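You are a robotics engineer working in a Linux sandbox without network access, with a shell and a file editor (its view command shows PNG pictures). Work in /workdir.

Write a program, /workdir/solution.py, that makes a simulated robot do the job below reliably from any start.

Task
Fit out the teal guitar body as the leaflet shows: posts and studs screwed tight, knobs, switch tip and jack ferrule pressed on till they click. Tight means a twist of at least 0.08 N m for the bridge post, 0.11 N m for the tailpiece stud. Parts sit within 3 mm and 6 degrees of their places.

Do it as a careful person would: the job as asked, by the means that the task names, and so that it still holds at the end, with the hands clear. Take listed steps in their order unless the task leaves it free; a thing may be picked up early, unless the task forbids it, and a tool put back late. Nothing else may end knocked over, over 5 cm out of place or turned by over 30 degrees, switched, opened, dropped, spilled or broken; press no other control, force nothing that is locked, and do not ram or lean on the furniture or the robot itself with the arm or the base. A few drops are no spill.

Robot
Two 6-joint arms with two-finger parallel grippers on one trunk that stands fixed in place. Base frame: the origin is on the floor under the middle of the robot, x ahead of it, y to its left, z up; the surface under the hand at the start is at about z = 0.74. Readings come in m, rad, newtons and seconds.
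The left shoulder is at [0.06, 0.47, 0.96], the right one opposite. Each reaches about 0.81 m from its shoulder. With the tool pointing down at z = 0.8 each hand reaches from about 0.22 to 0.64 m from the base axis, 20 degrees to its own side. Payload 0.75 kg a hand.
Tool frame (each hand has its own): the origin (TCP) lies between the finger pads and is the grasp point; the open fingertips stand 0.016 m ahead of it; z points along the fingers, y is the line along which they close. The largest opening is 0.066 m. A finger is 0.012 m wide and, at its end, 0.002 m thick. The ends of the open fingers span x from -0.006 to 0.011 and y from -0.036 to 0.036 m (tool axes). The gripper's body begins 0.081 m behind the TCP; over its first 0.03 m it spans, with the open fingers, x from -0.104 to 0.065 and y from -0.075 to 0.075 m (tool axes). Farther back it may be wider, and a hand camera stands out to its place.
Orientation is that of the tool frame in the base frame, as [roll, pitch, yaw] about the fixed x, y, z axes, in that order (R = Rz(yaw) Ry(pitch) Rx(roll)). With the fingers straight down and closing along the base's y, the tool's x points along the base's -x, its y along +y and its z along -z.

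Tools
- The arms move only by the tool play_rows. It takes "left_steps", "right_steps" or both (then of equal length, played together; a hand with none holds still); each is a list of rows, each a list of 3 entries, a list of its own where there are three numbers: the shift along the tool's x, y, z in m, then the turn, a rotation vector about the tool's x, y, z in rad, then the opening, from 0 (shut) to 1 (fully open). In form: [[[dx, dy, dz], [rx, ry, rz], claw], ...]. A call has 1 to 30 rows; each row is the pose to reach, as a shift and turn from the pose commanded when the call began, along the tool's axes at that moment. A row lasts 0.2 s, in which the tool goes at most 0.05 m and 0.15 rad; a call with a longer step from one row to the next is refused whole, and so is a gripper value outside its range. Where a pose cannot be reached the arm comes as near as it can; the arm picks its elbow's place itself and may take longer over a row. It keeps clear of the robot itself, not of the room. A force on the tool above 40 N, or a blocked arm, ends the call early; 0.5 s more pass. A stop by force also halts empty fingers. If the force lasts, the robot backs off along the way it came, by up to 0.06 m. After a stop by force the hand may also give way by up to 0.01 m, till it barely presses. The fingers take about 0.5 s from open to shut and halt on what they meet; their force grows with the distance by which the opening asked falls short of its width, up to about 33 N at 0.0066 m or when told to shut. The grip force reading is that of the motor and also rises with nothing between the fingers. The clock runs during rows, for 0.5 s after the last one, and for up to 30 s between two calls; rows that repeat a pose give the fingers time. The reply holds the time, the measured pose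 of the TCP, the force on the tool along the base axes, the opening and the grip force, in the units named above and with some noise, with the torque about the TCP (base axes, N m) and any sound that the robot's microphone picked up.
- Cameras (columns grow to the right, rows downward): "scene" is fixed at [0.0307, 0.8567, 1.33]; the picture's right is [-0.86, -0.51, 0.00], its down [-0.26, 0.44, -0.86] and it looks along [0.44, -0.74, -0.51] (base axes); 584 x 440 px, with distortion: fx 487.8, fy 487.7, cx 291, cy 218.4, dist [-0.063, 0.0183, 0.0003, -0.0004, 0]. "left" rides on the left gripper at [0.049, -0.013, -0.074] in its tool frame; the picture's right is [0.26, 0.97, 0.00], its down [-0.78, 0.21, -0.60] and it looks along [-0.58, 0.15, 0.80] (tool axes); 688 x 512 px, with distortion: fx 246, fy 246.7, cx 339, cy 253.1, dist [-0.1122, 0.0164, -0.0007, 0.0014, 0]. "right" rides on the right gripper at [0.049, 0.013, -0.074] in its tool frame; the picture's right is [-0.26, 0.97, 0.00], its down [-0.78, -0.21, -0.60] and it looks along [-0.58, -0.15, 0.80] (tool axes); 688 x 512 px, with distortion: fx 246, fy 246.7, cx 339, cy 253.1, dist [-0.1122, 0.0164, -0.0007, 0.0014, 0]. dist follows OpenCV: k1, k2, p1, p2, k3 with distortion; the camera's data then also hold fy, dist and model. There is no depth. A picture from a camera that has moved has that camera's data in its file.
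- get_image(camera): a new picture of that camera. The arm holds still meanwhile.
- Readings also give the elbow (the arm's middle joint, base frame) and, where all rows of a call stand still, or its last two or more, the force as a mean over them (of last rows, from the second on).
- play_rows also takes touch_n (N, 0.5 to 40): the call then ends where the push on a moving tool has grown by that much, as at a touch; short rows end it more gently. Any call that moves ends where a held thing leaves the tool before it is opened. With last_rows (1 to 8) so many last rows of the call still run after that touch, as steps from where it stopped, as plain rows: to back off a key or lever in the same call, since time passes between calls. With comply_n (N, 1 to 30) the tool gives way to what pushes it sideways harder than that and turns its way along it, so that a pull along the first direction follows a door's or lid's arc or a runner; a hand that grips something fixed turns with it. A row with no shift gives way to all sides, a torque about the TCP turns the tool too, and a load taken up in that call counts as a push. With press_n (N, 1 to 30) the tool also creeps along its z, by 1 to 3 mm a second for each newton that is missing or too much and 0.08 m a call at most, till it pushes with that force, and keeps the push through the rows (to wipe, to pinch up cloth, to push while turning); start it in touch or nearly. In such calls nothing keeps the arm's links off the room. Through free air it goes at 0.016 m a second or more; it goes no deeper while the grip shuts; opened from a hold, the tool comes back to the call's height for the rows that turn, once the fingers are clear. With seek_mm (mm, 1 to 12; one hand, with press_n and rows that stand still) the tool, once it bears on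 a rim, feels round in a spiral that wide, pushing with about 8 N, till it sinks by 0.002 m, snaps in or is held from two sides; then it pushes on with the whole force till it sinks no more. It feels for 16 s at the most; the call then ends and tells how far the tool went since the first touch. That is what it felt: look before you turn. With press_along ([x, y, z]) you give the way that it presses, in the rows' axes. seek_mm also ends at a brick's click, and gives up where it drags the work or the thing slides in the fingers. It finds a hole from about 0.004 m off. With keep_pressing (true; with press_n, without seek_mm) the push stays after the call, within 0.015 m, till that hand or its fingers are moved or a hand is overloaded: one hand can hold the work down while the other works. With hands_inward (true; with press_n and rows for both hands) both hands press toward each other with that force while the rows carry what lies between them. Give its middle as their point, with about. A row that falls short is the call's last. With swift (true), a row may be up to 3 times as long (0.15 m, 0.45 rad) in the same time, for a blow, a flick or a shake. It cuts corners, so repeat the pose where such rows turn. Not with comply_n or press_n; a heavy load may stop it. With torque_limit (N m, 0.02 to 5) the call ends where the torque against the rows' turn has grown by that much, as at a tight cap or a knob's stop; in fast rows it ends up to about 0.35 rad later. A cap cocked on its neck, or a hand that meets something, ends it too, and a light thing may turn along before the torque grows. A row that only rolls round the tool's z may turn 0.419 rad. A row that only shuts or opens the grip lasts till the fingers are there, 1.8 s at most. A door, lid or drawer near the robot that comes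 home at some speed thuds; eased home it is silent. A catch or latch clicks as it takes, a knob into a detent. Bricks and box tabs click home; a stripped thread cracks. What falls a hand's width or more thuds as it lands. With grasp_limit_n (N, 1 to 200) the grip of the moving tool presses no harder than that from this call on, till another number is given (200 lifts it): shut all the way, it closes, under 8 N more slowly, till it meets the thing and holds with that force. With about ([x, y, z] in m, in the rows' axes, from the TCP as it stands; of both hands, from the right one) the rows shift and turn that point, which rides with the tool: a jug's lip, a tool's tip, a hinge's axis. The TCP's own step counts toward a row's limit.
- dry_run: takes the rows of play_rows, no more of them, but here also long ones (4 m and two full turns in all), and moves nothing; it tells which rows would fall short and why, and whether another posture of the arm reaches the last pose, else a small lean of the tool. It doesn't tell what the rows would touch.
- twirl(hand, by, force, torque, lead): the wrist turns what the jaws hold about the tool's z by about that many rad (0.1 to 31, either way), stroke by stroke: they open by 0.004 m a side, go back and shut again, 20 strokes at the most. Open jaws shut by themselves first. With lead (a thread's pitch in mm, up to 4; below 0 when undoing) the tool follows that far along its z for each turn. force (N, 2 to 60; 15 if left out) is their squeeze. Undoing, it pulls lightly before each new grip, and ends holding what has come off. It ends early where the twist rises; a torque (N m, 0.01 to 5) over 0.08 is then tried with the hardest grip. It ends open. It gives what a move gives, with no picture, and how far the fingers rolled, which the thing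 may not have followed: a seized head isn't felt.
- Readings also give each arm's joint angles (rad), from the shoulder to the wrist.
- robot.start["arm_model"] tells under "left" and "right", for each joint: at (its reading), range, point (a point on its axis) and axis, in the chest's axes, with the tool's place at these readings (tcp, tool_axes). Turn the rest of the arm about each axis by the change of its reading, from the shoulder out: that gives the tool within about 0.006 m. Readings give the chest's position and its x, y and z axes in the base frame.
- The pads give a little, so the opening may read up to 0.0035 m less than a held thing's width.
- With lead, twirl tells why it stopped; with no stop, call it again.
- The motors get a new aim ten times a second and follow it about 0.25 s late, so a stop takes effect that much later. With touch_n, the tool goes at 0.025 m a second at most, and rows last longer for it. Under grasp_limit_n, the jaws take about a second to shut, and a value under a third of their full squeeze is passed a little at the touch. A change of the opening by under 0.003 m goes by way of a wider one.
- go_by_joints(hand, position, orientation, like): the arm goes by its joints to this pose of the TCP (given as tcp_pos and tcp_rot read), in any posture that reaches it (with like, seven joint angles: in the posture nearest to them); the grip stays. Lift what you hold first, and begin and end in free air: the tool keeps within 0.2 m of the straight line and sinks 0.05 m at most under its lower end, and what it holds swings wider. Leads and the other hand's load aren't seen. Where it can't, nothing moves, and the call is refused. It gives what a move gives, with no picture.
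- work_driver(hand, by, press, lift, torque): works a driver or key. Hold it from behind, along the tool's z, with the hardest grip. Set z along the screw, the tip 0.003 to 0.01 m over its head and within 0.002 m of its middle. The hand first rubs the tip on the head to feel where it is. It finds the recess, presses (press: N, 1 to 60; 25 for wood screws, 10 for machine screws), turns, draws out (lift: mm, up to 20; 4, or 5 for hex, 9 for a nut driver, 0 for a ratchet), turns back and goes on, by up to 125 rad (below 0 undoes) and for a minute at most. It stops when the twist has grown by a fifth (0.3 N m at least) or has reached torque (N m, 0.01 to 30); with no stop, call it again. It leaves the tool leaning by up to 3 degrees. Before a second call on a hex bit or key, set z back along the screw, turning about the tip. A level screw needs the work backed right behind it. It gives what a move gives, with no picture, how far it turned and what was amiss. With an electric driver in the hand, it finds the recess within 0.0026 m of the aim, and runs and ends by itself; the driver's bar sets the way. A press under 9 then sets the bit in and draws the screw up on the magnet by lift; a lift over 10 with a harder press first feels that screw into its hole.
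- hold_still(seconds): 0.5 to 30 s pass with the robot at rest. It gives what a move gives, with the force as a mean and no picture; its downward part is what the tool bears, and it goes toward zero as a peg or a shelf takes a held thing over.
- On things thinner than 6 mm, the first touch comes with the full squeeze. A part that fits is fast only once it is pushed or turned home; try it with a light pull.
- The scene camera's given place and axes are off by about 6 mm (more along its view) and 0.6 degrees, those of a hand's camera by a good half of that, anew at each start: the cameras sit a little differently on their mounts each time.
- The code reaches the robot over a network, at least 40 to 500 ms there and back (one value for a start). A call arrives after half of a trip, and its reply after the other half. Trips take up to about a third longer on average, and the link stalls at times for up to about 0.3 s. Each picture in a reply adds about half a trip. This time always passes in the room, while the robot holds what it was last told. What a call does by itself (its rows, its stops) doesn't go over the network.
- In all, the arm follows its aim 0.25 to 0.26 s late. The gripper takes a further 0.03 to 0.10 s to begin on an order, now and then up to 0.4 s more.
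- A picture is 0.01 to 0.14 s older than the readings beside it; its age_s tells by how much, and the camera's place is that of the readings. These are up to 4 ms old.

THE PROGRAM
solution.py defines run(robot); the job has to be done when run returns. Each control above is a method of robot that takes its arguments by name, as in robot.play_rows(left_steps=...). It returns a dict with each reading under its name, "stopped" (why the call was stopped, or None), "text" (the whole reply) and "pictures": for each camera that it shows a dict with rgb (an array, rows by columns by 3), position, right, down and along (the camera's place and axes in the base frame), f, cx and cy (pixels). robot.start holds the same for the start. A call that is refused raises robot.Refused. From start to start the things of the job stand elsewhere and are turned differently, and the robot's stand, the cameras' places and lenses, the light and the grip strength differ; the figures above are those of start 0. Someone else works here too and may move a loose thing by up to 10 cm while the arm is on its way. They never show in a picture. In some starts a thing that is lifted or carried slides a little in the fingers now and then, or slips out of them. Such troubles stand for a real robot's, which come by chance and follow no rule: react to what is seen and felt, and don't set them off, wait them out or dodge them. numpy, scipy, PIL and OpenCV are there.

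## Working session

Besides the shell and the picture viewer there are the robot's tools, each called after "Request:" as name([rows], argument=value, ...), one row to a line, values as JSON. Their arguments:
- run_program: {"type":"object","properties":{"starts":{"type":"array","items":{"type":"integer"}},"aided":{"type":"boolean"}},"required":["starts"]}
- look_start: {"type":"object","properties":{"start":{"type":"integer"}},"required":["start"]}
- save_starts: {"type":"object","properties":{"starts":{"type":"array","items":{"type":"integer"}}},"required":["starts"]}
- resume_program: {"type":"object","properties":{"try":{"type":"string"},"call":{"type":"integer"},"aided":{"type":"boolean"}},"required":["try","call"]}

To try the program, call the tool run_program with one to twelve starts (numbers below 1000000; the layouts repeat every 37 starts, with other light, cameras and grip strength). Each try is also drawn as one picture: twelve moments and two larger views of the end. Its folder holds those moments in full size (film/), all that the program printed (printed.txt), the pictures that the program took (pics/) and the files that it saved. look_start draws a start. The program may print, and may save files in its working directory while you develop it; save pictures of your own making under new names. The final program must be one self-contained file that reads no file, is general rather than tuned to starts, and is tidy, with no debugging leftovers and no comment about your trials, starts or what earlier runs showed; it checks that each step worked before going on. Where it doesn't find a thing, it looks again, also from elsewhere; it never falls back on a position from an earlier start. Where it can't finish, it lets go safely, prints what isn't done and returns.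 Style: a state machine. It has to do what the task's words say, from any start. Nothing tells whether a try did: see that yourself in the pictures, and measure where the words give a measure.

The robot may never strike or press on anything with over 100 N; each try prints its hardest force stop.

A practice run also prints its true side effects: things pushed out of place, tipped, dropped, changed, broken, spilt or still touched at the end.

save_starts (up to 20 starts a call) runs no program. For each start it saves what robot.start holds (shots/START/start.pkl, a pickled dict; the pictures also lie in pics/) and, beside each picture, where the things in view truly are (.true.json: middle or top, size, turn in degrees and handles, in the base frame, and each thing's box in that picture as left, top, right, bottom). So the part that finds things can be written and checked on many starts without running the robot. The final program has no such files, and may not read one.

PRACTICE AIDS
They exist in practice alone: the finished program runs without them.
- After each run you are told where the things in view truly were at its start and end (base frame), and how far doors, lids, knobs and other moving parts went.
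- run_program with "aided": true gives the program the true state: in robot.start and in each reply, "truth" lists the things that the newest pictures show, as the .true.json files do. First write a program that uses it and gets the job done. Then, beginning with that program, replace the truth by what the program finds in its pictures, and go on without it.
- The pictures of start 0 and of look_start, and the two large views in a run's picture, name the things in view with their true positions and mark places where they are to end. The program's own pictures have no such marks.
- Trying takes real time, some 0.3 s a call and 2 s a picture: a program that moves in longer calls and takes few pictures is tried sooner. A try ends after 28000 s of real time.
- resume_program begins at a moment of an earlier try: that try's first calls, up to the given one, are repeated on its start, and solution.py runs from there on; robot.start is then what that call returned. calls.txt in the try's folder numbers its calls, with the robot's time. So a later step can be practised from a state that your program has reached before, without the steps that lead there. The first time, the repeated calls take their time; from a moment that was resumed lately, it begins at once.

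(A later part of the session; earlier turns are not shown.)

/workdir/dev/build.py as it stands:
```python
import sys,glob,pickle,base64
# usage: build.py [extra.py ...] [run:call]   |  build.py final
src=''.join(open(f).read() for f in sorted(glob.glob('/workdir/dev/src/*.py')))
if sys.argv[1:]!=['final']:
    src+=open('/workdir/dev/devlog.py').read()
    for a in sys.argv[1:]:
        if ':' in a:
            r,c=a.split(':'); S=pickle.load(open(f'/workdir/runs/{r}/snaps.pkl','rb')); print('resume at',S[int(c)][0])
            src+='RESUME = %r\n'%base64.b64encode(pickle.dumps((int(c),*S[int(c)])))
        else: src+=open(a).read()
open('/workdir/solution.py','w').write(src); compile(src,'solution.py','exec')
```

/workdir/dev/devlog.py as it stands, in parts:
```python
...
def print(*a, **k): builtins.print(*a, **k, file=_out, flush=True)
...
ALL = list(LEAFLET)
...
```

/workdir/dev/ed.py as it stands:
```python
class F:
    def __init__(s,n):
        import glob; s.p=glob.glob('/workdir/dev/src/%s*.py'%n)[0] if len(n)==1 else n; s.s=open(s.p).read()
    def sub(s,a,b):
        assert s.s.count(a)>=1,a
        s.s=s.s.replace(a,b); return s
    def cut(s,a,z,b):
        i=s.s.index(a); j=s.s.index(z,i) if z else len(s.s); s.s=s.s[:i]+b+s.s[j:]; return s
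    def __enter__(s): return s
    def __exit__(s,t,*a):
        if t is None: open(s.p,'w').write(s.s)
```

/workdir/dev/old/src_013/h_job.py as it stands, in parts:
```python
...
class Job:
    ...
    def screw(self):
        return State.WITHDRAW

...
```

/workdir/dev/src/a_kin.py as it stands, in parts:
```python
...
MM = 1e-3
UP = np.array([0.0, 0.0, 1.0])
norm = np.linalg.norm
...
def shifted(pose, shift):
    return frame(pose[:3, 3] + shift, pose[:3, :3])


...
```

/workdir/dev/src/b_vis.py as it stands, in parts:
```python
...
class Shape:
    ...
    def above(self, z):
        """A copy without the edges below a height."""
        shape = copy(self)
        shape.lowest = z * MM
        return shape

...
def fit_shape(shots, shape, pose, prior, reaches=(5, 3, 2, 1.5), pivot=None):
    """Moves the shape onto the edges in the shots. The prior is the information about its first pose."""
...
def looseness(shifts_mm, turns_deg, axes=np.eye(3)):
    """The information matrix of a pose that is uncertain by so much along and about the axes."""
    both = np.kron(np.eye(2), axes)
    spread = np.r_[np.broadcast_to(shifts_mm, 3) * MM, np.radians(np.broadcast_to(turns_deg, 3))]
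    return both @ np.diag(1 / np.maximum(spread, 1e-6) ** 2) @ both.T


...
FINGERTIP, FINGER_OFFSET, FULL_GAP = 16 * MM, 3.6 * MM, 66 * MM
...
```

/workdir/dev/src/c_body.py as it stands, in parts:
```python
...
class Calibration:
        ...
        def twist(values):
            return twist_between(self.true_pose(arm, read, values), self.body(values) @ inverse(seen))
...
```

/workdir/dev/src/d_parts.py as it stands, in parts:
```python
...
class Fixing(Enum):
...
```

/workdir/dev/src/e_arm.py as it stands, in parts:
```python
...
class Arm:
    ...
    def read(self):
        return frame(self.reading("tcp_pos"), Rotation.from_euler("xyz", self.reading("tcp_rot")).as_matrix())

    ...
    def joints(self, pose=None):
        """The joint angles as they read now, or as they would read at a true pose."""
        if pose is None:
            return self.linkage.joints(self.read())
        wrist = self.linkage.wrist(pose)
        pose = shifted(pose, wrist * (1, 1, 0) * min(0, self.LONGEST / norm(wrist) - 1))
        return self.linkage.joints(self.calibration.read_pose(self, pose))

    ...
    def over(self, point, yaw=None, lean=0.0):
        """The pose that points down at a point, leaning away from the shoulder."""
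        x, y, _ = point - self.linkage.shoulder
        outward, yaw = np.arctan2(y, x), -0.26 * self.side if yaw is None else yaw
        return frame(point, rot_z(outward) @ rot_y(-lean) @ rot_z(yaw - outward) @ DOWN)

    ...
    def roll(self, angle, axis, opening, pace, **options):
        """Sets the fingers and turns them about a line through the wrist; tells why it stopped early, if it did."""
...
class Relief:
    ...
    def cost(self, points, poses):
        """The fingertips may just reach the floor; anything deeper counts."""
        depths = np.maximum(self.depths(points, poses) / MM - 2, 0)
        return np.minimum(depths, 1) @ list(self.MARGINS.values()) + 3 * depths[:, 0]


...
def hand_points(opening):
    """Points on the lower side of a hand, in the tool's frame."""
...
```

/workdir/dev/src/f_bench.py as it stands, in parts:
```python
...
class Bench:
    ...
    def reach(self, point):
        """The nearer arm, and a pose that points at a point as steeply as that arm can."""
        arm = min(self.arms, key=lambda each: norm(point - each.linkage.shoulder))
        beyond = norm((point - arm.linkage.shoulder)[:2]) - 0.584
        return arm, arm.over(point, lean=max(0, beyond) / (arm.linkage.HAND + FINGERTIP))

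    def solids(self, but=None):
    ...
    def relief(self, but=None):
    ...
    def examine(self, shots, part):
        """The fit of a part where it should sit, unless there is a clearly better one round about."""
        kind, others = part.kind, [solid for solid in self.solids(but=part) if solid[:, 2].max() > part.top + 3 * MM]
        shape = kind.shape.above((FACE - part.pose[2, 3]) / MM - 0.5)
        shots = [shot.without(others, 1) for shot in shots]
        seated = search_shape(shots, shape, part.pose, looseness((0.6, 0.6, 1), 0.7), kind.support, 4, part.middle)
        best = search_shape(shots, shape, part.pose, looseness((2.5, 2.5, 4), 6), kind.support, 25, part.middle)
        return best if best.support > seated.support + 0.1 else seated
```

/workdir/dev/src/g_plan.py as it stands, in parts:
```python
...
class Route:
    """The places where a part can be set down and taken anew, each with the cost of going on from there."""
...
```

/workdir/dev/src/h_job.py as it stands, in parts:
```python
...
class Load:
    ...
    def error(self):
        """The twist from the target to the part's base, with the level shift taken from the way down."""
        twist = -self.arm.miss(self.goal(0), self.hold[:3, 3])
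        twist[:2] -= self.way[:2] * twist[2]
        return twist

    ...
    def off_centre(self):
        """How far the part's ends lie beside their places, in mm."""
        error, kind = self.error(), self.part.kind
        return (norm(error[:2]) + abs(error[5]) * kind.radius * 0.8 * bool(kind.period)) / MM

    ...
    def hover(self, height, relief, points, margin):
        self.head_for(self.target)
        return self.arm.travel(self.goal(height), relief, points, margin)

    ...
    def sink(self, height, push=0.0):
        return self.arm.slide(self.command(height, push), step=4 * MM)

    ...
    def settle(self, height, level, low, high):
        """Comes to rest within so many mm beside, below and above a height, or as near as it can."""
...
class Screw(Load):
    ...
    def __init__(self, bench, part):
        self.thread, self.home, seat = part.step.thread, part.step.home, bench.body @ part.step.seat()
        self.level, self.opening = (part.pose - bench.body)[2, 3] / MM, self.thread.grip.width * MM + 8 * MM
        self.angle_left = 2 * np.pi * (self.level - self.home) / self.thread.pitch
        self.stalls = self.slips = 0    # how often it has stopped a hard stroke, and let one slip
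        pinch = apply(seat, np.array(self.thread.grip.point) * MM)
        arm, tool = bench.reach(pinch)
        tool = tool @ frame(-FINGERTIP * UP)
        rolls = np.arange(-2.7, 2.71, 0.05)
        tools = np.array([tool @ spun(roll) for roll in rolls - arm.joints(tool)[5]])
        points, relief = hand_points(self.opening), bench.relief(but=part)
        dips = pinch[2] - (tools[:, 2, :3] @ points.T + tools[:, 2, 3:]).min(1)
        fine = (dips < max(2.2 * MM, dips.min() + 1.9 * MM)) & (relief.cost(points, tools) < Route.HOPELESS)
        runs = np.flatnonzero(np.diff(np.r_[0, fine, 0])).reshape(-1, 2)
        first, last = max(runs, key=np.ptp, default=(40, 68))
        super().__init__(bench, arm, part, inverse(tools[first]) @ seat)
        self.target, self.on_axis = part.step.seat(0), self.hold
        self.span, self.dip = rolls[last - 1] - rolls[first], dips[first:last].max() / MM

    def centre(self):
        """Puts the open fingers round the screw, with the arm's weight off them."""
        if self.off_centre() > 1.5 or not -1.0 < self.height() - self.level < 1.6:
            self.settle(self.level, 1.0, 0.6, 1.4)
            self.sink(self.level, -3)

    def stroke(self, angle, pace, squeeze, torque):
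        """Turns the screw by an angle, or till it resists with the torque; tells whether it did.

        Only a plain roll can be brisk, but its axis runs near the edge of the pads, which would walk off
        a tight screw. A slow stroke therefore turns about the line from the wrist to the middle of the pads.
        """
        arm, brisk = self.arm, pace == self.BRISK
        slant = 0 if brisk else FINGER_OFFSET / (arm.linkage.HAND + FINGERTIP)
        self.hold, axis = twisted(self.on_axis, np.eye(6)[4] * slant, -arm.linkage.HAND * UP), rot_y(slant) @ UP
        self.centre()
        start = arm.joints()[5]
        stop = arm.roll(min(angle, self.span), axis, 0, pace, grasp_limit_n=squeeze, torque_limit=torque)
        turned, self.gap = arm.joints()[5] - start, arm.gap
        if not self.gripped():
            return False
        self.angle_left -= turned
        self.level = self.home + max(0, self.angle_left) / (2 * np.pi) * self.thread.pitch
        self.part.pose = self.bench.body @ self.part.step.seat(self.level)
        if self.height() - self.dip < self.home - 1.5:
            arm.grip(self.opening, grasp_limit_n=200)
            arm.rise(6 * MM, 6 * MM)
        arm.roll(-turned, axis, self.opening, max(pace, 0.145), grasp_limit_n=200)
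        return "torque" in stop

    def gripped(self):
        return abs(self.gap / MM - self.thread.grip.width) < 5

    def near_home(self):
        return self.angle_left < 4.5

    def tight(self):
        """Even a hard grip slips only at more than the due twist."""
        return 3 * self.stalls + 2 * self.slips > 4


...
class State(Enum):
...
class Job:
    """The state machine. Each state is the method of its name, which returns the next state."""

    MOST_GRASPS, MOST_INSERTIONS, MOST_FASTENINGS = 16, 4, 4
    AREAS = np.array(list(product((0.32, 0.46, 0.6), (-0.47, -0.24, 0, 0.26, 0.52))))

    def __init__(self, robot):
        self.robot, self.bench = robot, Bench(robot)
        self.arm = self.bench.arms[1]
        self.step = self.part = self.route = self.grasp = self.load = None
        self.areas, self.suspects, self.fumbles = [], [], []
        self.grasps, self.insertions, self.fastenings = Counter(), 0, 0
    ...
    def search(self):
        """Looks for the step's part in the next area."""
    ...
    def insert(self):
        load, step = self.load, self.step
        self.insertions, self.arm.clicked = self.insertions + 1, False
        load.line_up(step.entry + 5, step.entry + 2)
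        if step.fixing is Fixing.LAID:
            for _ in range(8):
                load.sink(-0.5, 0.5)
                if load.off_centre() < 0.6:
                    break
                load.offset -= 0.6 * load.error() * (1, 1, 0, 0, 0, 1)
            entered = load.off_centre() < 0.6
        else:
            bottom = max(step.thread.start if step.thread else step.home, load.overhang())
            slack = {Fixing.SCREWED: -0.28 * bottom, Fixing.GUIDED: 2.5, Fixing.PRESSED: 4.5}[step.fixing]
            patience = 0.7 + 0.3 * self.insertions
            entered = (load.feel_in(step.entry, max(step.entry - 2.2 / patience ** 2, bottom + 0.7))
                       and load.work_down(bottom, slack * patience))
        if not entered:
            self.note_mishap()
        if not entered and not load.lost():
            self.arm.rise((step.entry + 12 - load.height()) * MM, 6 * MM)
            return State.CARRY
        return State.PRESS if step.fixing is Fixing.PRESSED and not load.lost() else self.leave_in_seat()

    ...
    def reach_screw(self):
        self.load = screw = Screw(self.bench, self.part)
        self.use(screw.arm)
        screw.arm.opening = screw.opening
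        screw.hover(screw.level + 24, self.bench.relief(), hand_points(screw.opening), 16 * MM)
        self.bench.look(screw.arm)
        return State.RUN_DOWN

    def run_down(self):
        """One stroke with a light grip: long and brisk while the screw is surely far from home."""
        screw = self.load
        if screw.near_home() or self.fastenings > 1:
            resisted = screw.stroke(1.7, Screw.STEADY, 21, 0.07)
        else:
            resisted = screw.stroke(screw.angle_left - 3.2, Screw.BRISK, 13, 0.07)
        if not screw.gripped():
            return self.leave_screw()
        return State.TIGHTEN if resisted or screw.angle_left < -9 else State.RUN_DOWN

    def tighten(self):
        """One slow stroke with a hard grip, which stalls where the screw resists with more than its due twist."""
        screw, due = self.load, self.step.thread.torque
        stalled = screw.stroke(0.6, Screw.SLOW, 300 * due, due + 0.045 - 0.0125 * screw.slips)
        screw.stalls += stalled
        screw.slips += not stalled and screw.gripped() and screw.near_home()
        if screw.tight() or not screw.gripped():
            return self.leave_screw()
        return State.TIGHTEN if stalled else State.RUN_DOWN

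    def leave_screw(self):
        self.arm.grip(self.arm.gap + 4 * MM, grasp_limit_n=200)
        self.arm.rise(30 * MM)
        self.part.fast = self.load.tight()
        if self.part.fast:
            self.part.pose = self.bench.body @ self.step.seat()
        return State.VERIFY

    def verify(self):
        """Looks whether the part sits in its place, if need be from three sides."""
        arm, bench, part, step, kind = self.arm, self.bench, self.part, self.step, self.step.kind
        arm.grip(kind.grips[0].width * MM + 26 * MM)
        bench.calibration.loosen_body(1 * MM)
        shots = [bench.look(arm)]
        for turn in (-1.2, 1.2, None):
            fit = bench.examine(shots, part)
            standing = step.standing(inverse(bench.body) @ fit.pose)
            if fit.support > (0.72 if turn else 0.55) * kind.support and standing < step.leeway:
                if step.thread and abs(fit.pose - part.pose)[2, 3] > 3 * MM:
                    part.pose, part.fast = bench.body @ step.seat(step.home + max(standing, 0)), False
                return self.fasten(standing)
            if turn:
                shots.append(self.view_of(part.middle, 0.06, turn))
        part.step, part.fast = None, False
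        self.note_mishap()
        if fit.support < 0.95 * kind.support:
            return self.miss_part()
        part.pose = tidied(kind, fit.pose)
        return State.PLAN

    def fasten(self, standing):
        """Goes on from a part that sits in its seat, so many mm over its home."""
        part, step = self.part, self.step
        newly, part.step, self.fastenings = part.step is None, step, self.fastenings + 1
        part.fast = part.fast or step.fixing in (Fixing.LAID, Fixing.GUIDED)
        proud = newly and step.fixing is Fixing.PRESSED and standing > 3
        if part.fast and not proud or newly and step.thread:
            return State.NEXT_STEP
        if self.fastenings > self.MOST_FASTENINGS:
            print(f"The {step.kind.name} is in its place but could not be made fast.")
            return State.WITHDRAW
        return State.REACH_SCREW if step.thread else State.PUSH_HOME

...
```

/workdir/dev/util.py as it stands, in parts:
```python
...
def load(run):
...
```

```bash
cd /workdir/dev && sed -n '/^STEP 2 /,/SEARCH #454/p' ../runs/025_start38/out.txt | sed -n '/plan left/,$p' | cut -c1-130 | head -190
```

```text
   plan left cost 0.1 gcost 0.0 lean 0 seats 1 [0.  0.  2.5] places 54 width 18
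 APPROACH #316 t576
    travel#317 [-0.7  1.2 -0.5] gap 42.3
   cal#318 [-0.1  0.5  0. ]
   fit#318 0.69 [-0.  -0.3  0.7  0.2 -0.1 -0. ]
 TAKE #318 t580
    sink[9.] [ 0.2 -0.   8.9  0.1] F [-1  1  2]
    sink[4.] [-0.3  0.2  4.8  0.1] F [ 2 -1  2]
    sink[0.2] [-0.8  1.1 -0.6  0.1] F [-1  3  3]
    sink[0.2] [ 0.3  0.1 -2.3 -0.1] F [ 4 -4  4]
    sink[0.2] [-1.3 -0.2 -1.4 -0. ] F [-6  7  2]
    sink[0.2] [-1.2 -0.4 -1.5 -0. ] F [-2  4  2]
    settled#325 True
    gap 17.7 24.9
 CARRY #326 t589
   dest 1 [460.7 130.5 785. ] tilt 0 lean 1 cost 0.1 stretch 0.528
    travel#327 [0.4 0.8 2.3] gap 17.7
   cal#328 [ 0. -0. -0.]
   fit#328 0.74 [ 0.1  0.1 -0.6  1.  -0.6 -0. ]
   inspect True [-0.2  0.4  0.3 -0.1 -0.1 -0. ]
 INSERT #328 t593
    sink[5.] [-1.3  0.3  0.9  0.1] F [-2  2  3]
    sink[2.] [-1.   0.1  0.9  0.1] F [-8  7  4]
    sink[-0.5  0.5] [-0.7 -0.3  0.4 -0.1] F [-7  6  6]
    sink[-0.5  0.5] [-0.6 -0.4  0.4 -0.2] F [-5  4  7]
    sink[-0.5  0.5] [-0.4 -0.6  0.4 -0.2] F [-2  2  7]
    sink[-0.5  0.5] [-0.3 -0.7  0.4 -0.2] F [-4  4  9]
    sink[-0.5  0.5] [ 0.7 -1.3  0.1  0. ] F [ 4 -4 11]
    sink[-0.5  0.5] [ 0.5 -1.2  0.2  0. ] F [-5  4  4]
    sink[-0.5  0.5] [ 0.5 -1.2  0.2  0. ] F [-1  0  5]
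    sink[-0.5  0.5] [ 0.6 -1.2  0.2  0. ] F [-1  0  5]
 CARRY #339 t603
   dest 1 [460.7 130.5 785. ] tilt 0 lean 1 cost 0.1 stretch 0.528
    travel#340 [0.8 2.4 2.1] gap 17.7
   cal#341 [ 0.1 -0.1  0.1]
   fit#341 0.77 [ 0.   0.1 -0.3  0.8 -0.3  0. ]
   inspect True [-0.   0.1  0.3 -0.1 -0.  -0. ]
 INSERT #341 t606
    sink[5.] [-0.4 -2.8  4.1 -0.3] F [1 0 2]
    sink[2.] [-1.  -0.9  1.3  0.1] F [-2  2  2]
    sink[-0.5  0.5] [-1.1 -0.  -0.2 -0.2] F [-6  3  5]
    sink[-0.5  0.5] [-0.5 -0.3 -0.2 -0.2] F [ 0 -1  9]
    sink[-0.5  0.5] [-0.5 -0.3 -0.2 -0.2] F [-1  1  8]
    sink[-0.5  0.5] [-0.5 -0.3 -0.2 -0.2] F [-6  6  8]
    sink[-0.5  0.5] [-0.6 -0.5 -0.1 -0.2] F [ 1 -2 12]
    sink[-0.5  0.5] [-0.6 -0.5 -0.1 -0.2] F [ 1 -1 10]
    sink[-0.5  0.5] [-0.4 -0.5 -0.1 -0. ] F [ 3 -4 10]
    sink[-0.5  0.5] [-0.4 -0.5 -0.1 -0. ] F [ 3 -3  9]
 CARRY #352 t616
   dest 1 [460.7 130.5 785. ] tilt 0 lean 1 cost 0.1 stretch 0.527
    travel#353 [1.2 1.8 1.7] gap 17.7
   cal#354 [ 0.1 -0.1  0.1]
   fit#354 0.74 [ 0.   0.  -0.2  0.5 -0.3 -0. ]
   inspect True [-0.   0.1  0.  -0.1 -0.2  0.1]
 INSERT #354 t618
    sink[5.] [-1.3 -1.   2.9 -0.4] F [ 2 -1  1]
    sink[2.] [-1.2 -0.   0.9 -0.1] F [-4  2  3]
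    sink[-0.5  0.5] [-0.3 -0.6  0.5  0.2] F [-2  2  3]
    sink[-0.5  0.5] [-0.1 -0.7  0.4  0.1] F [-1  2  5]
    sink[-0.5  0.5] [ 1.1 -0.3  0.   0.1] F [ 2 -2  6]
    sink[-0.5  0.5] [ 0.3  0.5 -0.   0.1] F [-6  5  3]
    sink[-0.5  0.5] [ 0.2  0.5 -0.   0.1] F [-6  5  4]
    sink[-0.5  0.5] [ 0.3  0.5 -0.   0.1] F [ 2 -2  6]
    sink[-0.5  0.5] [ 0.3  0.5 -0.   0.1] F [-2  1  6]
    sink[-0.5  0.5] [ 0.3  0.5 -0.1  0.1] F [-2  1  7]
 CARRY #365 t629
   dest 1 [460.7 130.5 785. ] tilt 0 lean 1 cost 0.1 stretch 0.528
    travel#366 [-0.1  1.5  1.1] gap 17.7
   cal#367 [-0.  -0.2 -0. ]
   fit#367 0.74 [ 0.   0.1 -0.1  0.8 -0.2  0. ]
   inspect True [-0.  -0.  -0.  -0.1 -0.2 -0.1]
 INSERT #367 t631
    sink[5.] [ 0.3 -2.1  4.4  0.2] F [ 0 -2  2]
    sink[2.] [-0.5 -0.2  0.3 -0.1] F [ 1 -1  3]
    sink[-0.5  0.5] [-0.5 -0.4 -0.2 -0.1] F [ 2 -1  9]
    sink[-0.5  0.5] [-0.4 -0.4 -0.2 -0.1] F [ 2 -2  8]
 VERIFY #374 t638
   cal#376 [ 0.  -0.1 -0.3]
   fit#376 0.80 [-0.7 -0.7  0.3  0.1 -0.  -0.4]
   fit#376 0.80 [-0.7 -0.7  0.3  0.4 -0.1 -0.4]
STEP 3 tailpiece stud #376 t639
 PLAN #376 t639
   plan right cost 4.1 gcost 0.0 lean 0 seats 1 [ 0.  0. 20.] places 18 width 17
 APPROACH #378 t644
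    travel#379 [-3.   0.  -2.4] gap 40.5
   fit#380 0.81 [ 0.8  0.  -1.2  0.1  0.1 -0. ]
 TAKE #380 t647
    sink[9.] [ 2.  -0.4 10.2  0.2] F [1 0 3]
    sink[4.] [-0.3  0.7  5.2  0.1] F [-2  0  2]
    sink[0.2] [ 1.  -0.2  0.9 -0.5] F [1 1 3]
    settled#383 True
    gap 15.3 25.2
 CARRY #384 t652
   dest 0 [379.2  -4.  785. ] tilt 0 lean 0 cost 0.0 stretch 0.572
    travel#385 [ 0.2 -0.4 -0.9] gap 15.3
   cal#386 [0.  0.  0.1]
   fit#386 0.82 [-0.3 -0.4 -0.4 -1.3  1.2 -0.1]
   inspect True [-0.2 -0.2 -0.1  0.   0.1 -0.1]
 SET_DOWN #386 t656
    sink[5.] [-0.4  0.4  5.5  0.2] F [1 2 2]
    sink[2.] [0.1 0.2 2.3 0.2] F [-1 -1  1]
    sink[-0.7] [-0.1  0.4 -0.8 -0.2] F [0 1 2]
 PLAN #392 t662
   plan left cost 0.1 gcost 0.0 lean 4 seats 1 [-0.1 -0.2 20.3] places 18 width 17
 APPROACH #394 t667
    travel#395 [-1.  -0.9  0.7] gap 40.5
   cal#396 [-0.1  0.   0.1]
   fit#396 0.89 [ 0.2 -1.  -0.9 -0.1  0.1  0. ]
 TAKE #396 t671
    sink[9.] [ 1.8  0.8 10.7  0.2] F [ 0 -1  3]
    sink[4.] [ 1.5 -1.2  6.1 -0.1] F [ 1 -2  3]
    sink[0.2] [-0.2  0.   0.9 -0. ] F [ 1 -1  3]
    settled#399 True
    gap 15.3 25.4
 CARRY #400 t676
   dest 1 [501.5 131.2 773.2] tilt 0 lean 4 cost 0.1 stretch 0.547
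    travel#401 [-1.5  1.2 -3.8] gap 15.3
   cal#402 [-0.2  0.   0. ]
   fit#402 0.70 [ 0.4 -0.1  1.5 -0.5 -3.1 -0. ]
   inspect True [-1.3  0.4 -1.5 -0.3 -3.2  0.1]
   dest 1 [501.5 131.2 773.2] tilt 0 lean 1 cost 0.2 stretch 0.557
    travel#403 [0.5 0.2 0.3] gap 15.3
   cal#404 [-0.1 -0.  -0. ]
   fit#404 0.67 [-0.8  0.2  0.5  0.4  1.  -0. ]
   inspect True [ 0. -0. -0. -0.  0. -0.]
 INSERT #404 t682
    sink[9.6] [ 0.1 -1.  10.  -0.2] F [-2  2  2]
    sink[6.6] [ 1.4 -1.8  8.5 -0.3] F [ 1 -1  3]
    stir[4.6 1.9 1.1 1. ] [-1.4  1.3 -0.7  0.1] F [ 0 -2  5]
    stir[-0.7 -4.3  1.1  2.5] [ 0.4  0.4 -1.1  0.1] F [ 4 -3  9]
    stir[-1.1 -4.3  2.   3.5] [ 2.5 -0.2 -1.8  0.3] F [ 0  0 10]
    stir[-1.8 -4.3  2.9  4.5] [ 1.6  0.2 -2.2 -0. ] F [-4  3  9]
 CARRY #411 t695
   dest 1 [501.5 131.2 773.2] tilt 0 lean 1 cost 0.2 stretch 0.557
    travel#412 [-1.9 -0.3 -1.8] gap 15.3
   cal#413 [-0.2 -0.  -0. ]
   fit#413 0.78 [-4.5  1.4  1.2  2.6  9.2 -0.5]
   inspect True [ 4.   0.1 -1.3 -0.3  9.6  0.4]
   dest 1 [501.5 131.2 773.2] tilt 0 lean 11 cost 0.4 stretch 0.529
    travel#414 [-1.2 -1.9 -1.2] gap 15.3
   cal#415 [ 0.  -0.1  0.2]
   fit#415 0.85 [-0.   0.  -0.1 -0.   0.2 -0. ]
   inspect True [ 0.  -0.   0.   0.   0.  -0.1]
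 INSERT #415 t700
    sink[9.6] [ 1.7  1.2 10.9  0. ] F [ 1 -1  2]
    sink[6.6] [1.  1.2 7.9 0.2] F [1 0 3]
    stir[4.6 2.8 1.1 1. ] [0.9 0.7 4.9 0.1] F [0 0 8]
    stir[3.3 2.8 1.9 2. ] [1.1 0.3 4.9 0. ] F [-6  6  6]
    stir[3.3 2.8 2.7 3. ] [ 1.6 -2.5  4.6  0. ] F [-3  3  9]
    stir[3.3 2.8 3.5 3. ] [-0.8 -2.6 -0.5 -0.4] F [ 6 -6  4]
    stir[-0.5 -4.3  1.1  2.5] [-0.7 -2.6 -0.7 -0.5] F [-4  2  9]
    stir[-0.7 -4.3  2.   3.5] [-0.3 -2.6 -0.8 -0.2] F [-1  1 12]
    stir[-0.8 -4.3  2.9  4.5] [ 0.7 -1.  -1.7 -0.2] F [ 0  0 11]
    stir[-1.7 -4.3  2.9  4.5] [ 1.1  0.2 -1.9  0.3] F [ 2 -1 11]
 CARRY #426 t726
   dest 1 [501.5 131.2 773.2] tilt 0 lean 11 cost 0.4 stretch 0.529
    travel#427 [-1.9 -0.2 -1.7] gap 15.3
   cal#428 [-0.2 -0.1  0. ]
   fit#428 0.76 [-3.1 -0.4  1.  -0.4  6.7  0.3]
   inspect True [ 2.6 -0.  -1.6  0.1  6.7 -0. ]
   dest 1 [501.5 131.2 773.2] tilt 0 lean 18 cost 0.8 stretch 0.503
    travel#429 [-2.   0.6 -1.5] gap 15.3
   cal#430 [-0.4  0.2  0.1]
   fit#430 0.85 [ 0.5 -0.  -0.2 -0.  -0.8 -0.2]
   inspect True [-0.  -0.   0.   0.  -0.1 -0.1]
 INSERT #430 t731
    sink[9.6] [ 1.3 -0.5 11.   0.2] F [-1  0  2]
    sink[6.6] [ 1.5 -1.2  8.   0. ] F [ 2 -1  2]
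    stir[4.6 3.2 1.1 1. ] [ 0.7  0.2  4.7 -0. ] F [-1  1  6]
    stir[3.7 3.2 1.9 2. ] [ 1.2 -0.3  4.7  0.1] F [ 2 -3  8]
    stir[3.7 3.2 2.7 3. ] [ 0.8 -0.2  4.7 -0.1] F [1 0 7]
    stir[3.7 3.2 3.5 3. ] [ 0.3 -1.1  4.6 -0.2] F [-1  1  8]
 CARRY #437 t746
   dest 1 [501.5 131.2 773.2] tilt 0 lean 17 cost 0.8 stretch 0.503
    travel#438 [-1.8  1.7 -2. ] gap 15.3
   cal#439 [-0.4  0.1 -0. ]
   fit#439 0.83 [ 0.6 -0.1 -0.2 -0.1 -0.9 -0.1]
   inspect True [-0.1 -0.1  0.   0.  -0.1 -0.4]
 INSERT #439 t748
    sink[9.6] [ 1.6 -2.  12.   0. ] F [1 0 3]
    sink[6.6] [ 0.7 -0.1  7.8  0.1] F [1 0 2]
    stir[4.6 3.5 1.1 1. ] [ 0.3  0.9  4.7 -0.4] F [0 0 8]
    stir[4.  3.5 1.9 2. ] [ 1.5 -0.4  4.8  0.2] F [ 3 -2  8]
    stir[4.  3.5 2.7 3. ] [ 1.8 -0.7  4.7 -0.3] F [1 0 8]
    stir[4.  3.5 3.5 3. ] [ 0.5 -0.2  4.7 -0. ] F [-3  2  6]
 CARRY #446 t763
   dest 0 [371.2  28.  785. ] tilt 0 lean 17 cost 0.6 stretch 0.484
    travel#447 [-1.1  1.3 -2.1] gap 15.3
   cal#448 [0.4 0.  0. ]
   fit#448 0.77 [-0.1  0.1  0.   0.3  0.3  0.1]
```

```bash
cd /workdir/dev && cat > t19.py <<'E'
import re,glob,sys,numpy as np
for f in sorted(glob.glob('/workdir/runs/'+sys.argv[1]+'/out.txt')):
    t=open(f).read()
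    m=re.search(r'\nSTEP 2 (.*?)\nSTEP 3 (.*?)\nSTEP (?:4|3)',t,re.S)
    if not m: continue
    a,b=m.groups()
    last=re.findall(r'sink\[-0.5  0.5\] \[([^\]]*)\] F \[([^\]]*)',a)
    fit=re.findall(r'fit#\d+ ([\d.]+) \[([^\]]*)\]',a)[-2]
    v=np.array(fit[1].split(),float); e=np.array(last[-1][0].split(),float)
    ins=b.split(' INSERT ')[1]
    st=[x.split()[2] for x in re.findall(r'stir\[[^\]]*\] \[([^\]]*)\]',ins.split(' CARRY')[0])]
    print(f[14:25],'n%2d'%len(last),'err',e[[0,1,3]],'Fz',last[-1][1].split()[2],'fit',v[[0,1,5]],'| tries',b.count(' INSERT '),' '.join(st))
E
python3 t19.py '02[1235]*'
```

```text
021_start0/ n 5 err [ 0.4 -0.2 -0.1] Fz 6 fit [ 0.3 -0.5 -0.7] | tries 1 -0.9 -5.9
021_start10 n 1 err [-0.4  0.4 -0. ] Fz 3 fit [0.2 0.3 0. ] | tries 1 -1. -4.6
021_start11 n 1 err [-0.  -0.3 -0. ] Fz 4 fit [ 0.6 -0.3  0. ] | tries 1 -0.6 -1.3 -4.4
021_start5/ n 2 err [-0.4  0.4  0.1] Fz 5 fit [-0.3  0.   0.3] | tries 2 -0.2 -2.6 -2.6
021_start7/ n 1 err [ 0.3  0.1 -0. ] Fz 5 fit [0.1 0.3 0.1] | tries 1 -1.3 -4.6
021_start9/ n 1 err [-0.4 -0.4  0.1] Fz 6 fit [-0.2 -0.4  0.4] | tries 1 -0.8 -3.7
022_start10 n 1 err [0.2 0.4 0.1] Fz 5 fit [ 0.8  0.3 -0.1] | tries 1 2. -5.3
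022_start12 n 9 err [-0.1  0.2 -0.1] Fz 4 fit [-0.  -0.1 -0.1] | tries 1 0.3 -5.
022_start13 n 8 err [-0.1  0.3  0.3] Fz 4 fit [0.1 0.2 0.4] | tries 1 -1.6 -4.2
022_start14 n 6 err [-0.1 -0.4 -0.1] Fz 3 fit [-0.3 -0.4 -0. ] | tries 1 -1.8 -4.7
022_start15 n 1 err [0.1 0.3 0.2] Fz 2 fit [0.5 0.6 0.3] | tries 1 4.2 4. -2.3 -4.2
022_start2/ n10 err [-0.1  0.  -0.1] Fz 7 fit [-0.2 -0.2 -0.1] | tries 1 -0.8 -5.
022_start6/ n 1 err [-0.5  0.1 -0. ] Fz 1 fit [-0.6 -0.3  0.1] | tries 1 -0.8 -4.5
022_start8/ n 7 err [-0.2 -0.4  0.1] Fz 3 fit [-0.5  0.7  0. ] | tries 1 1.8 -4.1
023_start14 n 4 err [-0.3  0.2  0.1] Fz 4 fit [-0.8  0.5  0.3] | tries 1 -1. -4.4
023_start16 n 3 err [ 0.2 -0.2 -0. ] Fz 2 fit [ 0.3  0.1 -0. ] | tries 1 -2.3 -5.5
023_start17 n 9 err [0.4 0.1 0.1] Fz 3 fit [ 0.2  0.2 -0.3] | tries 1 -0.8 -4.2
023_start18 n 8 err [0.5 0.2 0. ] Fz 5 fit [ 0.3 -0.   0.2] | tries 1 -0.5 -4.4
023_start19 n 5 err [-0.4  0.2 -0.1] Fz 9 fit [-0.8 -0.2 -0.5] | tries 1 2.1 -4.1
023_start20 n 1 err [ 0.4 -0.2  0. ] Fz 2 fit [ 0.2 -0.3 -0.3] | tries 1 0.5 -1. -4.3
023_start21 n 2 err [ 0.   0.2 -0.1] Fz 2 fit [-0.1  0.2  0.1] | tries 1 -0.8 -3.8
023_start22 n 4 err [-0.3 -0.2 -0.3] Fz 4 fit [-0.2 -0.4 -0.3] | tries 1 1.7 -5.1
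023_start23 n 1 err [ 0.  -0.3 -0.1] Fz 4 fit [-0.5  0.1 -0.6] | tries 1 -1.3 -3.9
023_start52 n 9 err [ 0.2  0.2 -0.1] Fz 4 fit [ 0.4  0.2 -0.1] | tries 1 0.9 -4.6
025_start38 n26 err [-0.4 -0.4 -0.1] Fz 8 fit [-0.7 -0.7 -0.4] | tries 5 -0.7 -1.1 -1.8 -2.2
025_start40 n 5 err [ 0.4 -0.3 -0.1] Fz 2 fit [ 0.6 -0.8 -0.1] | tries 1 -0.2 -1.8 -5.
025_start46 n 1 err [ 0.5  0.  -0.1] Fz 5 fit [ 1.2 -1.  -0.1] | tries 1 3.2 -0.7 -5.4
025_start48 n 1 err [-0.1  0.5 -0. ] Fz 2 fit [-0.   0.6 -0.3] | tries 1 
025_start53 n 9 err [ 0.  -0.3  0.2] Fz 4 fit [ 0.1 -0.1  0.6] | tries 1 -2.4 -7.1
025_start54 n 1 err [-0.   0.4  0.3] Fz 5 fit [-0.5  0.3  0.1] | tries 1 -0.2 -1. -1.1 -4.7
025_start55 n 1 err [ 0.3 -0.2 -0.2] Fz 3 fit [ 0.6 -0.6 -0.3] | tries 1 -0.4 -3.9
025_start56 n 9 err [-0.1 -0.2 -0.2] Fz 3 fit [-0.6 -0.5 -0. ] | tries 5 -0.6 -1.8 -1.9 -2. -2.6
```

```bash
cd /workdir/dev && python3 - <<'E'
from ed import *
with F('f') as f:
    f.sub('''        beyond = norm((point - arm.linkage.shoulder)[:2]) - 0.584
        return arm, arm.over(point, lean=max(0, beyond) / (arm.linkage.HAND + FINGERTIP))
''','''        beyond = norm((point - arm.linkage.shoulder)[:2]) - 0.574
        return arm, arm.over(point, lean=0.85 * max(0, beyond) / (arm.linkage.HAND + FINGERTIP))
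''')
    f.sub('''        return best if best.support > seated.support + 0.1 else seated
''','''        return best if best.support > seated.support + 0.1 else seated

    def gauge(self, shots, step):
        """How many mm over its home a screw stands. Its bushing holds it upright, so only the height is left free."""
        kind, seat, fits = step.kind, self.body @ step.seat(), []
        for height in range(-2, 9, 2):
            shape, pose = kind.shape.above(step.entry - step.home - height - 0.5), shifted(seat, height * MM * UP)
            fits.append(fit_shape(shots, shape, pose, looseness((0.02, 0.02, 2), 0.02), (3, 2, 1.5, 1.5)))
        return (max(fits, key=lambda fit: fit.support).pose - seat)[2, 3] / MM
''')
with F('h') as f:
    f.sub('''        self.stalls = self.slips = 0    # how often it has stopped a hard stroke, and let one slip
''','''        self.stalls = self.balks = 0    # how often in a row it has stopped a hard stroke, and a light one at once
''')
    f.sub('''        fine = (dips < max(2.2 * MM, dips.min() + 1.9 * MM)) & (relief.cost(points, tools) < Route.HOPELESS)
''','''        fine = (abs(tools[:, 2, 1]) < 0.125) & (relief.cost(points, tools) < Route.HOPELESS)
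''')
    f.sub('''        if self.off_centre() > 1.5 or not -1.0 < self.height() - self.level < 1.6:
            self.settle(self.level, 1.0, 0.6, 1.4)
            self.sink(self.level, -3)
''','''        room = min(self.level - self.home, 4) / 2
        height = self.level - room
        for slack in (1, 1.3, 1.6, 2):
            if self.off_centre() < 1.5 * slack and -slack - room < self.height() - height < 1.6 * slack + room:
                return
            self.settle(height, 1.0, 0.6 + room, 1.4 + room)
            self.sink(height, -3)
''')
    f.sub('''        arm.roll(-turned, axis, self.opening, max(pace, 0.145), grasp_limit_n=200)
        return "torque" in stop
''','''        arm.roll(-turned, axis, self.opening, max(pace, 0.145), grasp_limit_n=200)
        if pace == self.SLOW:
            self.stalls += resisted
        elif resisted and turned < 0.55 or self.overdue():
            self.balks += 1
        else:
            self.stalls = self.balks = 0
        return resisted
''')
    f.sub('''        stop = arm.roll(min(angle, self.span), axis, 0, pace, grasp_limit_n=squeeze, torque_limit=torque)
''','''        resisted = "torque" in arm.roll(min(angle, self.span), axis, 0, pace, grasp_limit_n=squeeze, torque_limit=torque)
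''')
    f.sub('''    def tight(self):
        """Even a hard grip slips only at more than the due twist."""
        return 3 * self.stalls + 2 * self.slips > 4
''','''    def overdue(self):
        """Whether the fingers have turned so far beyond the thread's end that they can only be slipping."""
        return self.angle_left < -9

    def tight(self):
        """A hard stroke between two that balk has slipped, and a hard grip slips only at more than the due twist."""
        return 3 * self.stalls + 2 * self.balks > 5
''')
    f.sub("MOST_GRASPS, MOST_INSERTIONS, MOST_FASTENINGS = 16, 4, 4","MOST_GRASPS, MOST_INSERTIONS, MOST_FASTENINGS = 16, 4, 9")
    f.sub('''            for _ in range(8):
                load.sink(-0.5, 0.5)
                if load.off_centre() < 0.6:
                    break
                load.offset -= 0.6 * load.error() * (1, 1, 0, 0, 0, 1)
            entered = load.off_centre() < 0.6
''','''            for _ in range(8):
                load.sink(-0.5, 0.5)
                entered = load.off_centre() < 0.5 + 0.1 * self.insertions
                if entered:
                    break
                load.offset -= 0.6 * load.error() * (1, 1, 0, 0, 0, 1)
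''')
    f.sub('''        screw.arm.opening = screw.opening
        screw.hover(screw.level + 24, self.bench.relief(), hand_points(screw.opening), 16 * MM)
''','''        screw.arm.opening = screw.opening + 8 * MM      # a loose screw may lean in its bushing
        screw.hover(screw.level + 24, self.bench.relief(), hand_points(screw.arm.opening), 16 * MM)
''')
    f.sub("return State.TIGHTEN if resisted or screw.angle_left < -9 else State.RUN_DOWN","return State.TIGHTEN if resisted or screw.overdue() else State.RUN_DOWN")
    f.sub('''due + 0.045 - 0.0125 * screw.slips)
        screw.stalls += stalled
        screw.slips += not stalled and screw.gripped() and screw.near_home()
        if screw.tight() or not screw.gripped():
            return self.leave_screw()
''','''due + 0.045 - 0.008 * screw.balks)
        self.part.fast = screw.gripped() and screw.tight()
        if self.part.fast or not screw.gripped():
            return self.leave_screw()
''')
    f.sub('''        self.part.fast = self.load.tight()
        if self.part.fast:
''','''        if self.part.fast:
''')
    f.sub('''                if step.thread and abs(fit.pose - part.pose)[2, 3] > 3 * MM:
                    part.pose, part.fast = bench.body @ step.seat(step.home + max(standing, 0)), False
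                return self.fasten(standing)
''','''                return self.fasten(bench.gauge(shots, step) if step.thread else standing)
''')
    f.sub('''        part.fast = part.fast or step.fixing in (Fixing.LAID, Fixing.GUIDED)
''','''        part.fast = part.fast or step.fixing in (Fixing.LAID, Fixing.GUIDED)
        seen = self.bench.body @ step.seat(step.home + standing)
        if step.thread and (seen - part.pose)[2, 3] > 2 * MM:
            part.pose, part.fast = seen, False
''')
E
awk 'length>120 {print FILENAME":"FNR": "length}' src/*.py; sed -n '/^class Screw/,/^# ----/p' src/h_job.py
```

```text
src/h_job.py:184: 121
class Screw(Load):
    """A screw that stands in its bushing, and the hand that turns it by rolling its wrist."""

    BRISK, STEADY, SLOW = 0.41, 0.1, 0.025      # rad in a row

    def __init__(self, bench, part):
        self.thread, self.home, seat = part.step.thread, part.step.home, bench.body @ part.step.seat()
        self.level, self.opening = (part.pose - bench.body)[2, 3] / MM, self.thread.grip.width * MM + 8 * MM
        self.angle_left = 2 * np.pi * (self.level - self.home) / self.thread.pitch
        self.stalls = self.balks = 0    # how often in a row it has stopped a hard stroke, and a light one at once
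        pinch = apply(seat, np.array(self.thread.grip.point) * MM)
        arm, tool = bench.reach(pinch)
        tool = tool @ frame(-FINGERTIP * UP)
        rolls = np.arange(-2.7, 2.71, 0.05)
        tools = np.array([tool @ spun(roll) for roll in rolls - arm.joints(tool)[5]])
        points, relief = hand_points(self.opening), bench.relief(but=part)
        dips = pinch[2] - (tools[:, 2, :3] @ points.T + tools[:, 2, 3:]).min(1)
        fine = (abs(tools[:, 2, 1]) < 0.125) & (relief.cost(points, tools) < Route.HOPELESS)
        runs = np.flatnonzero(np.diff(np.r_[0, fine, 0])).reshape(-1, 2)
        first, last = max(runs, key=np.ptp, default=(40, 68))
        super().__init__(bench, arm, part, inverse(tools[first]) @ seat)
        self.target, self.on_axis = part.step.seat(0), self.hold
        self.span, self.dip = rolls[last - 1] - rolls[first], dips[first:last].max() / MM

    def centre(self):
        """Puts the open fingers round the screw, with the arm's weight off them."""
        room = min(self.level - self.home, 4) / 2
        height = self.level - room
        for slack in (1, 1.3, 1.6, 2):
            if self.off_centre() < 1.5 * slack and -slack - room < self.height() - height < 1.6 * slack + room:
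                return
            self.settle(height, 1.0, 0.6 + room, 1.4 + room)
            self.sink(height, -3)

    def stroke(self, angle, pace, squeeze, torque):
        """Turns the screw by an angle, or till it resists with the torque; tells whether it did.

        Only a plain roll can be brisk, but its axis runs near the edge of the pads, which would walk off
        a tight screw. A slow stroke therefore turns about the line from the wrist to the middle of the pads.
        """
        arm, brisk = self.arm, pace == self.BRISK
        slant = 0 if brisk else FINGER_OFFSET / (arm.linkage.HAND + FINGERTIP)
        self.hold, axis = twisted(self.on_axis, np.eye(6)[4] * slant, -arm.linkage.HAND * UP), rot_y(slant) @ UP
        self.centre()
        start = arm.joints()[5]
        resisted = "torque" in arm.roll(min(angle, self.span), axis, 0, pace, grasp_limit_n=squeeze, torque_limit=torque)
        turned, self.gap = arm.joints()[5] - start, arm.gap
        if not self.gripped():
            return False
        self.angle_left -= turned
        self.level = self.home + max(0, self.angle_left) / (2 * np.pi) * self.thread.pitch
        self.part.pose = self.bench.body @ self.part.step.seat(self.level)
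        if self.height() - self.dip < self.home - 1.5:
            arm.grip(self.opening, grasp_limit_n=200)
            arm.rise(6 * MM, 6 * MM)
        arm.roll(-turned, axis, self.opening, max(pace, 0.145), grasp_limit_n=200)
        if pace == self.SLOW:
            self.stalls += resisted
        elif resisted and turned < 0.55 or self.overdue():
            self.balks += 1
        else:
            self.stalls = self.balks = 0
        return resisted

    def gripped(self):
        return abs(self.gap / MM - self.thread.grip.width) < 5

    def near_home(self):
        return self.angle_left < 4.5

    def overdue(self):
        """Whether the fingers have turned so far beyond the thread's end that they can only be slipping."""
        return self.angle_left < -9

    def tight(self):
        """A hard stroke between two that balk has slipped, and a hard grip slips only at more than the due twist."""
        return 3 * self.stalls + 2 * self.balks > 5


# ---------------------------------------------------------------- the job
```

```bash
cd /workdir/dev && python3 - <<'E'
from ed import *
with F('h') as f:
    f.sub('''        resisted = "torque" in arm.roll(min(angle, self.span), axis, 0, pace, grasp_limit_n=squeeze, torque_limit=torque)
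        turned, self.gap = arm.joints()[5] - start, arm.gap
''','''        stop = arm.roll(min(angle, self.span), axis, 0, pace, grasp_limit_n=squeeze, torque_limit=torque)
        resisted, turned, self.gap = "torque" in stop, arm.joints()[5] - start, arm.gap
''')
    f.sub("elif resisted and turned < 0.55 or self.overdue():","elif resisted and turned < 0.55 and self.angle_left < 1.5 or self.overdue():")
E
cat > y23.py <<'E'
_left = Job.steps_left
Job.steps_left = lambda s: [x for x in _left(s) if ALL.index(x) < 5]
E
sed -n '/def next_step/,/def search_from/p' src/h_job.py; python3 build.py y23.py
```

```text
    def next_step(self):
        """Takes the steps in their order. Both screws of a pair are put in before either is turned."""
        steps = self.steps_left()
        if not steps:
            return State.WITHDRAW
        seated = {part.step: part for part in self.bench.parts}
        self.step = min((step for step in steps if step.kind is steps[0].kind), key=lambda step: step in seated)
        self.part, self.fastenings = seated.get(self.step), 0
        if not self.part:
            return State.PLAN
        return State.REACH_SCREW if self.step.thread else self.miss_part()

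    def search_from(self, spot):
```

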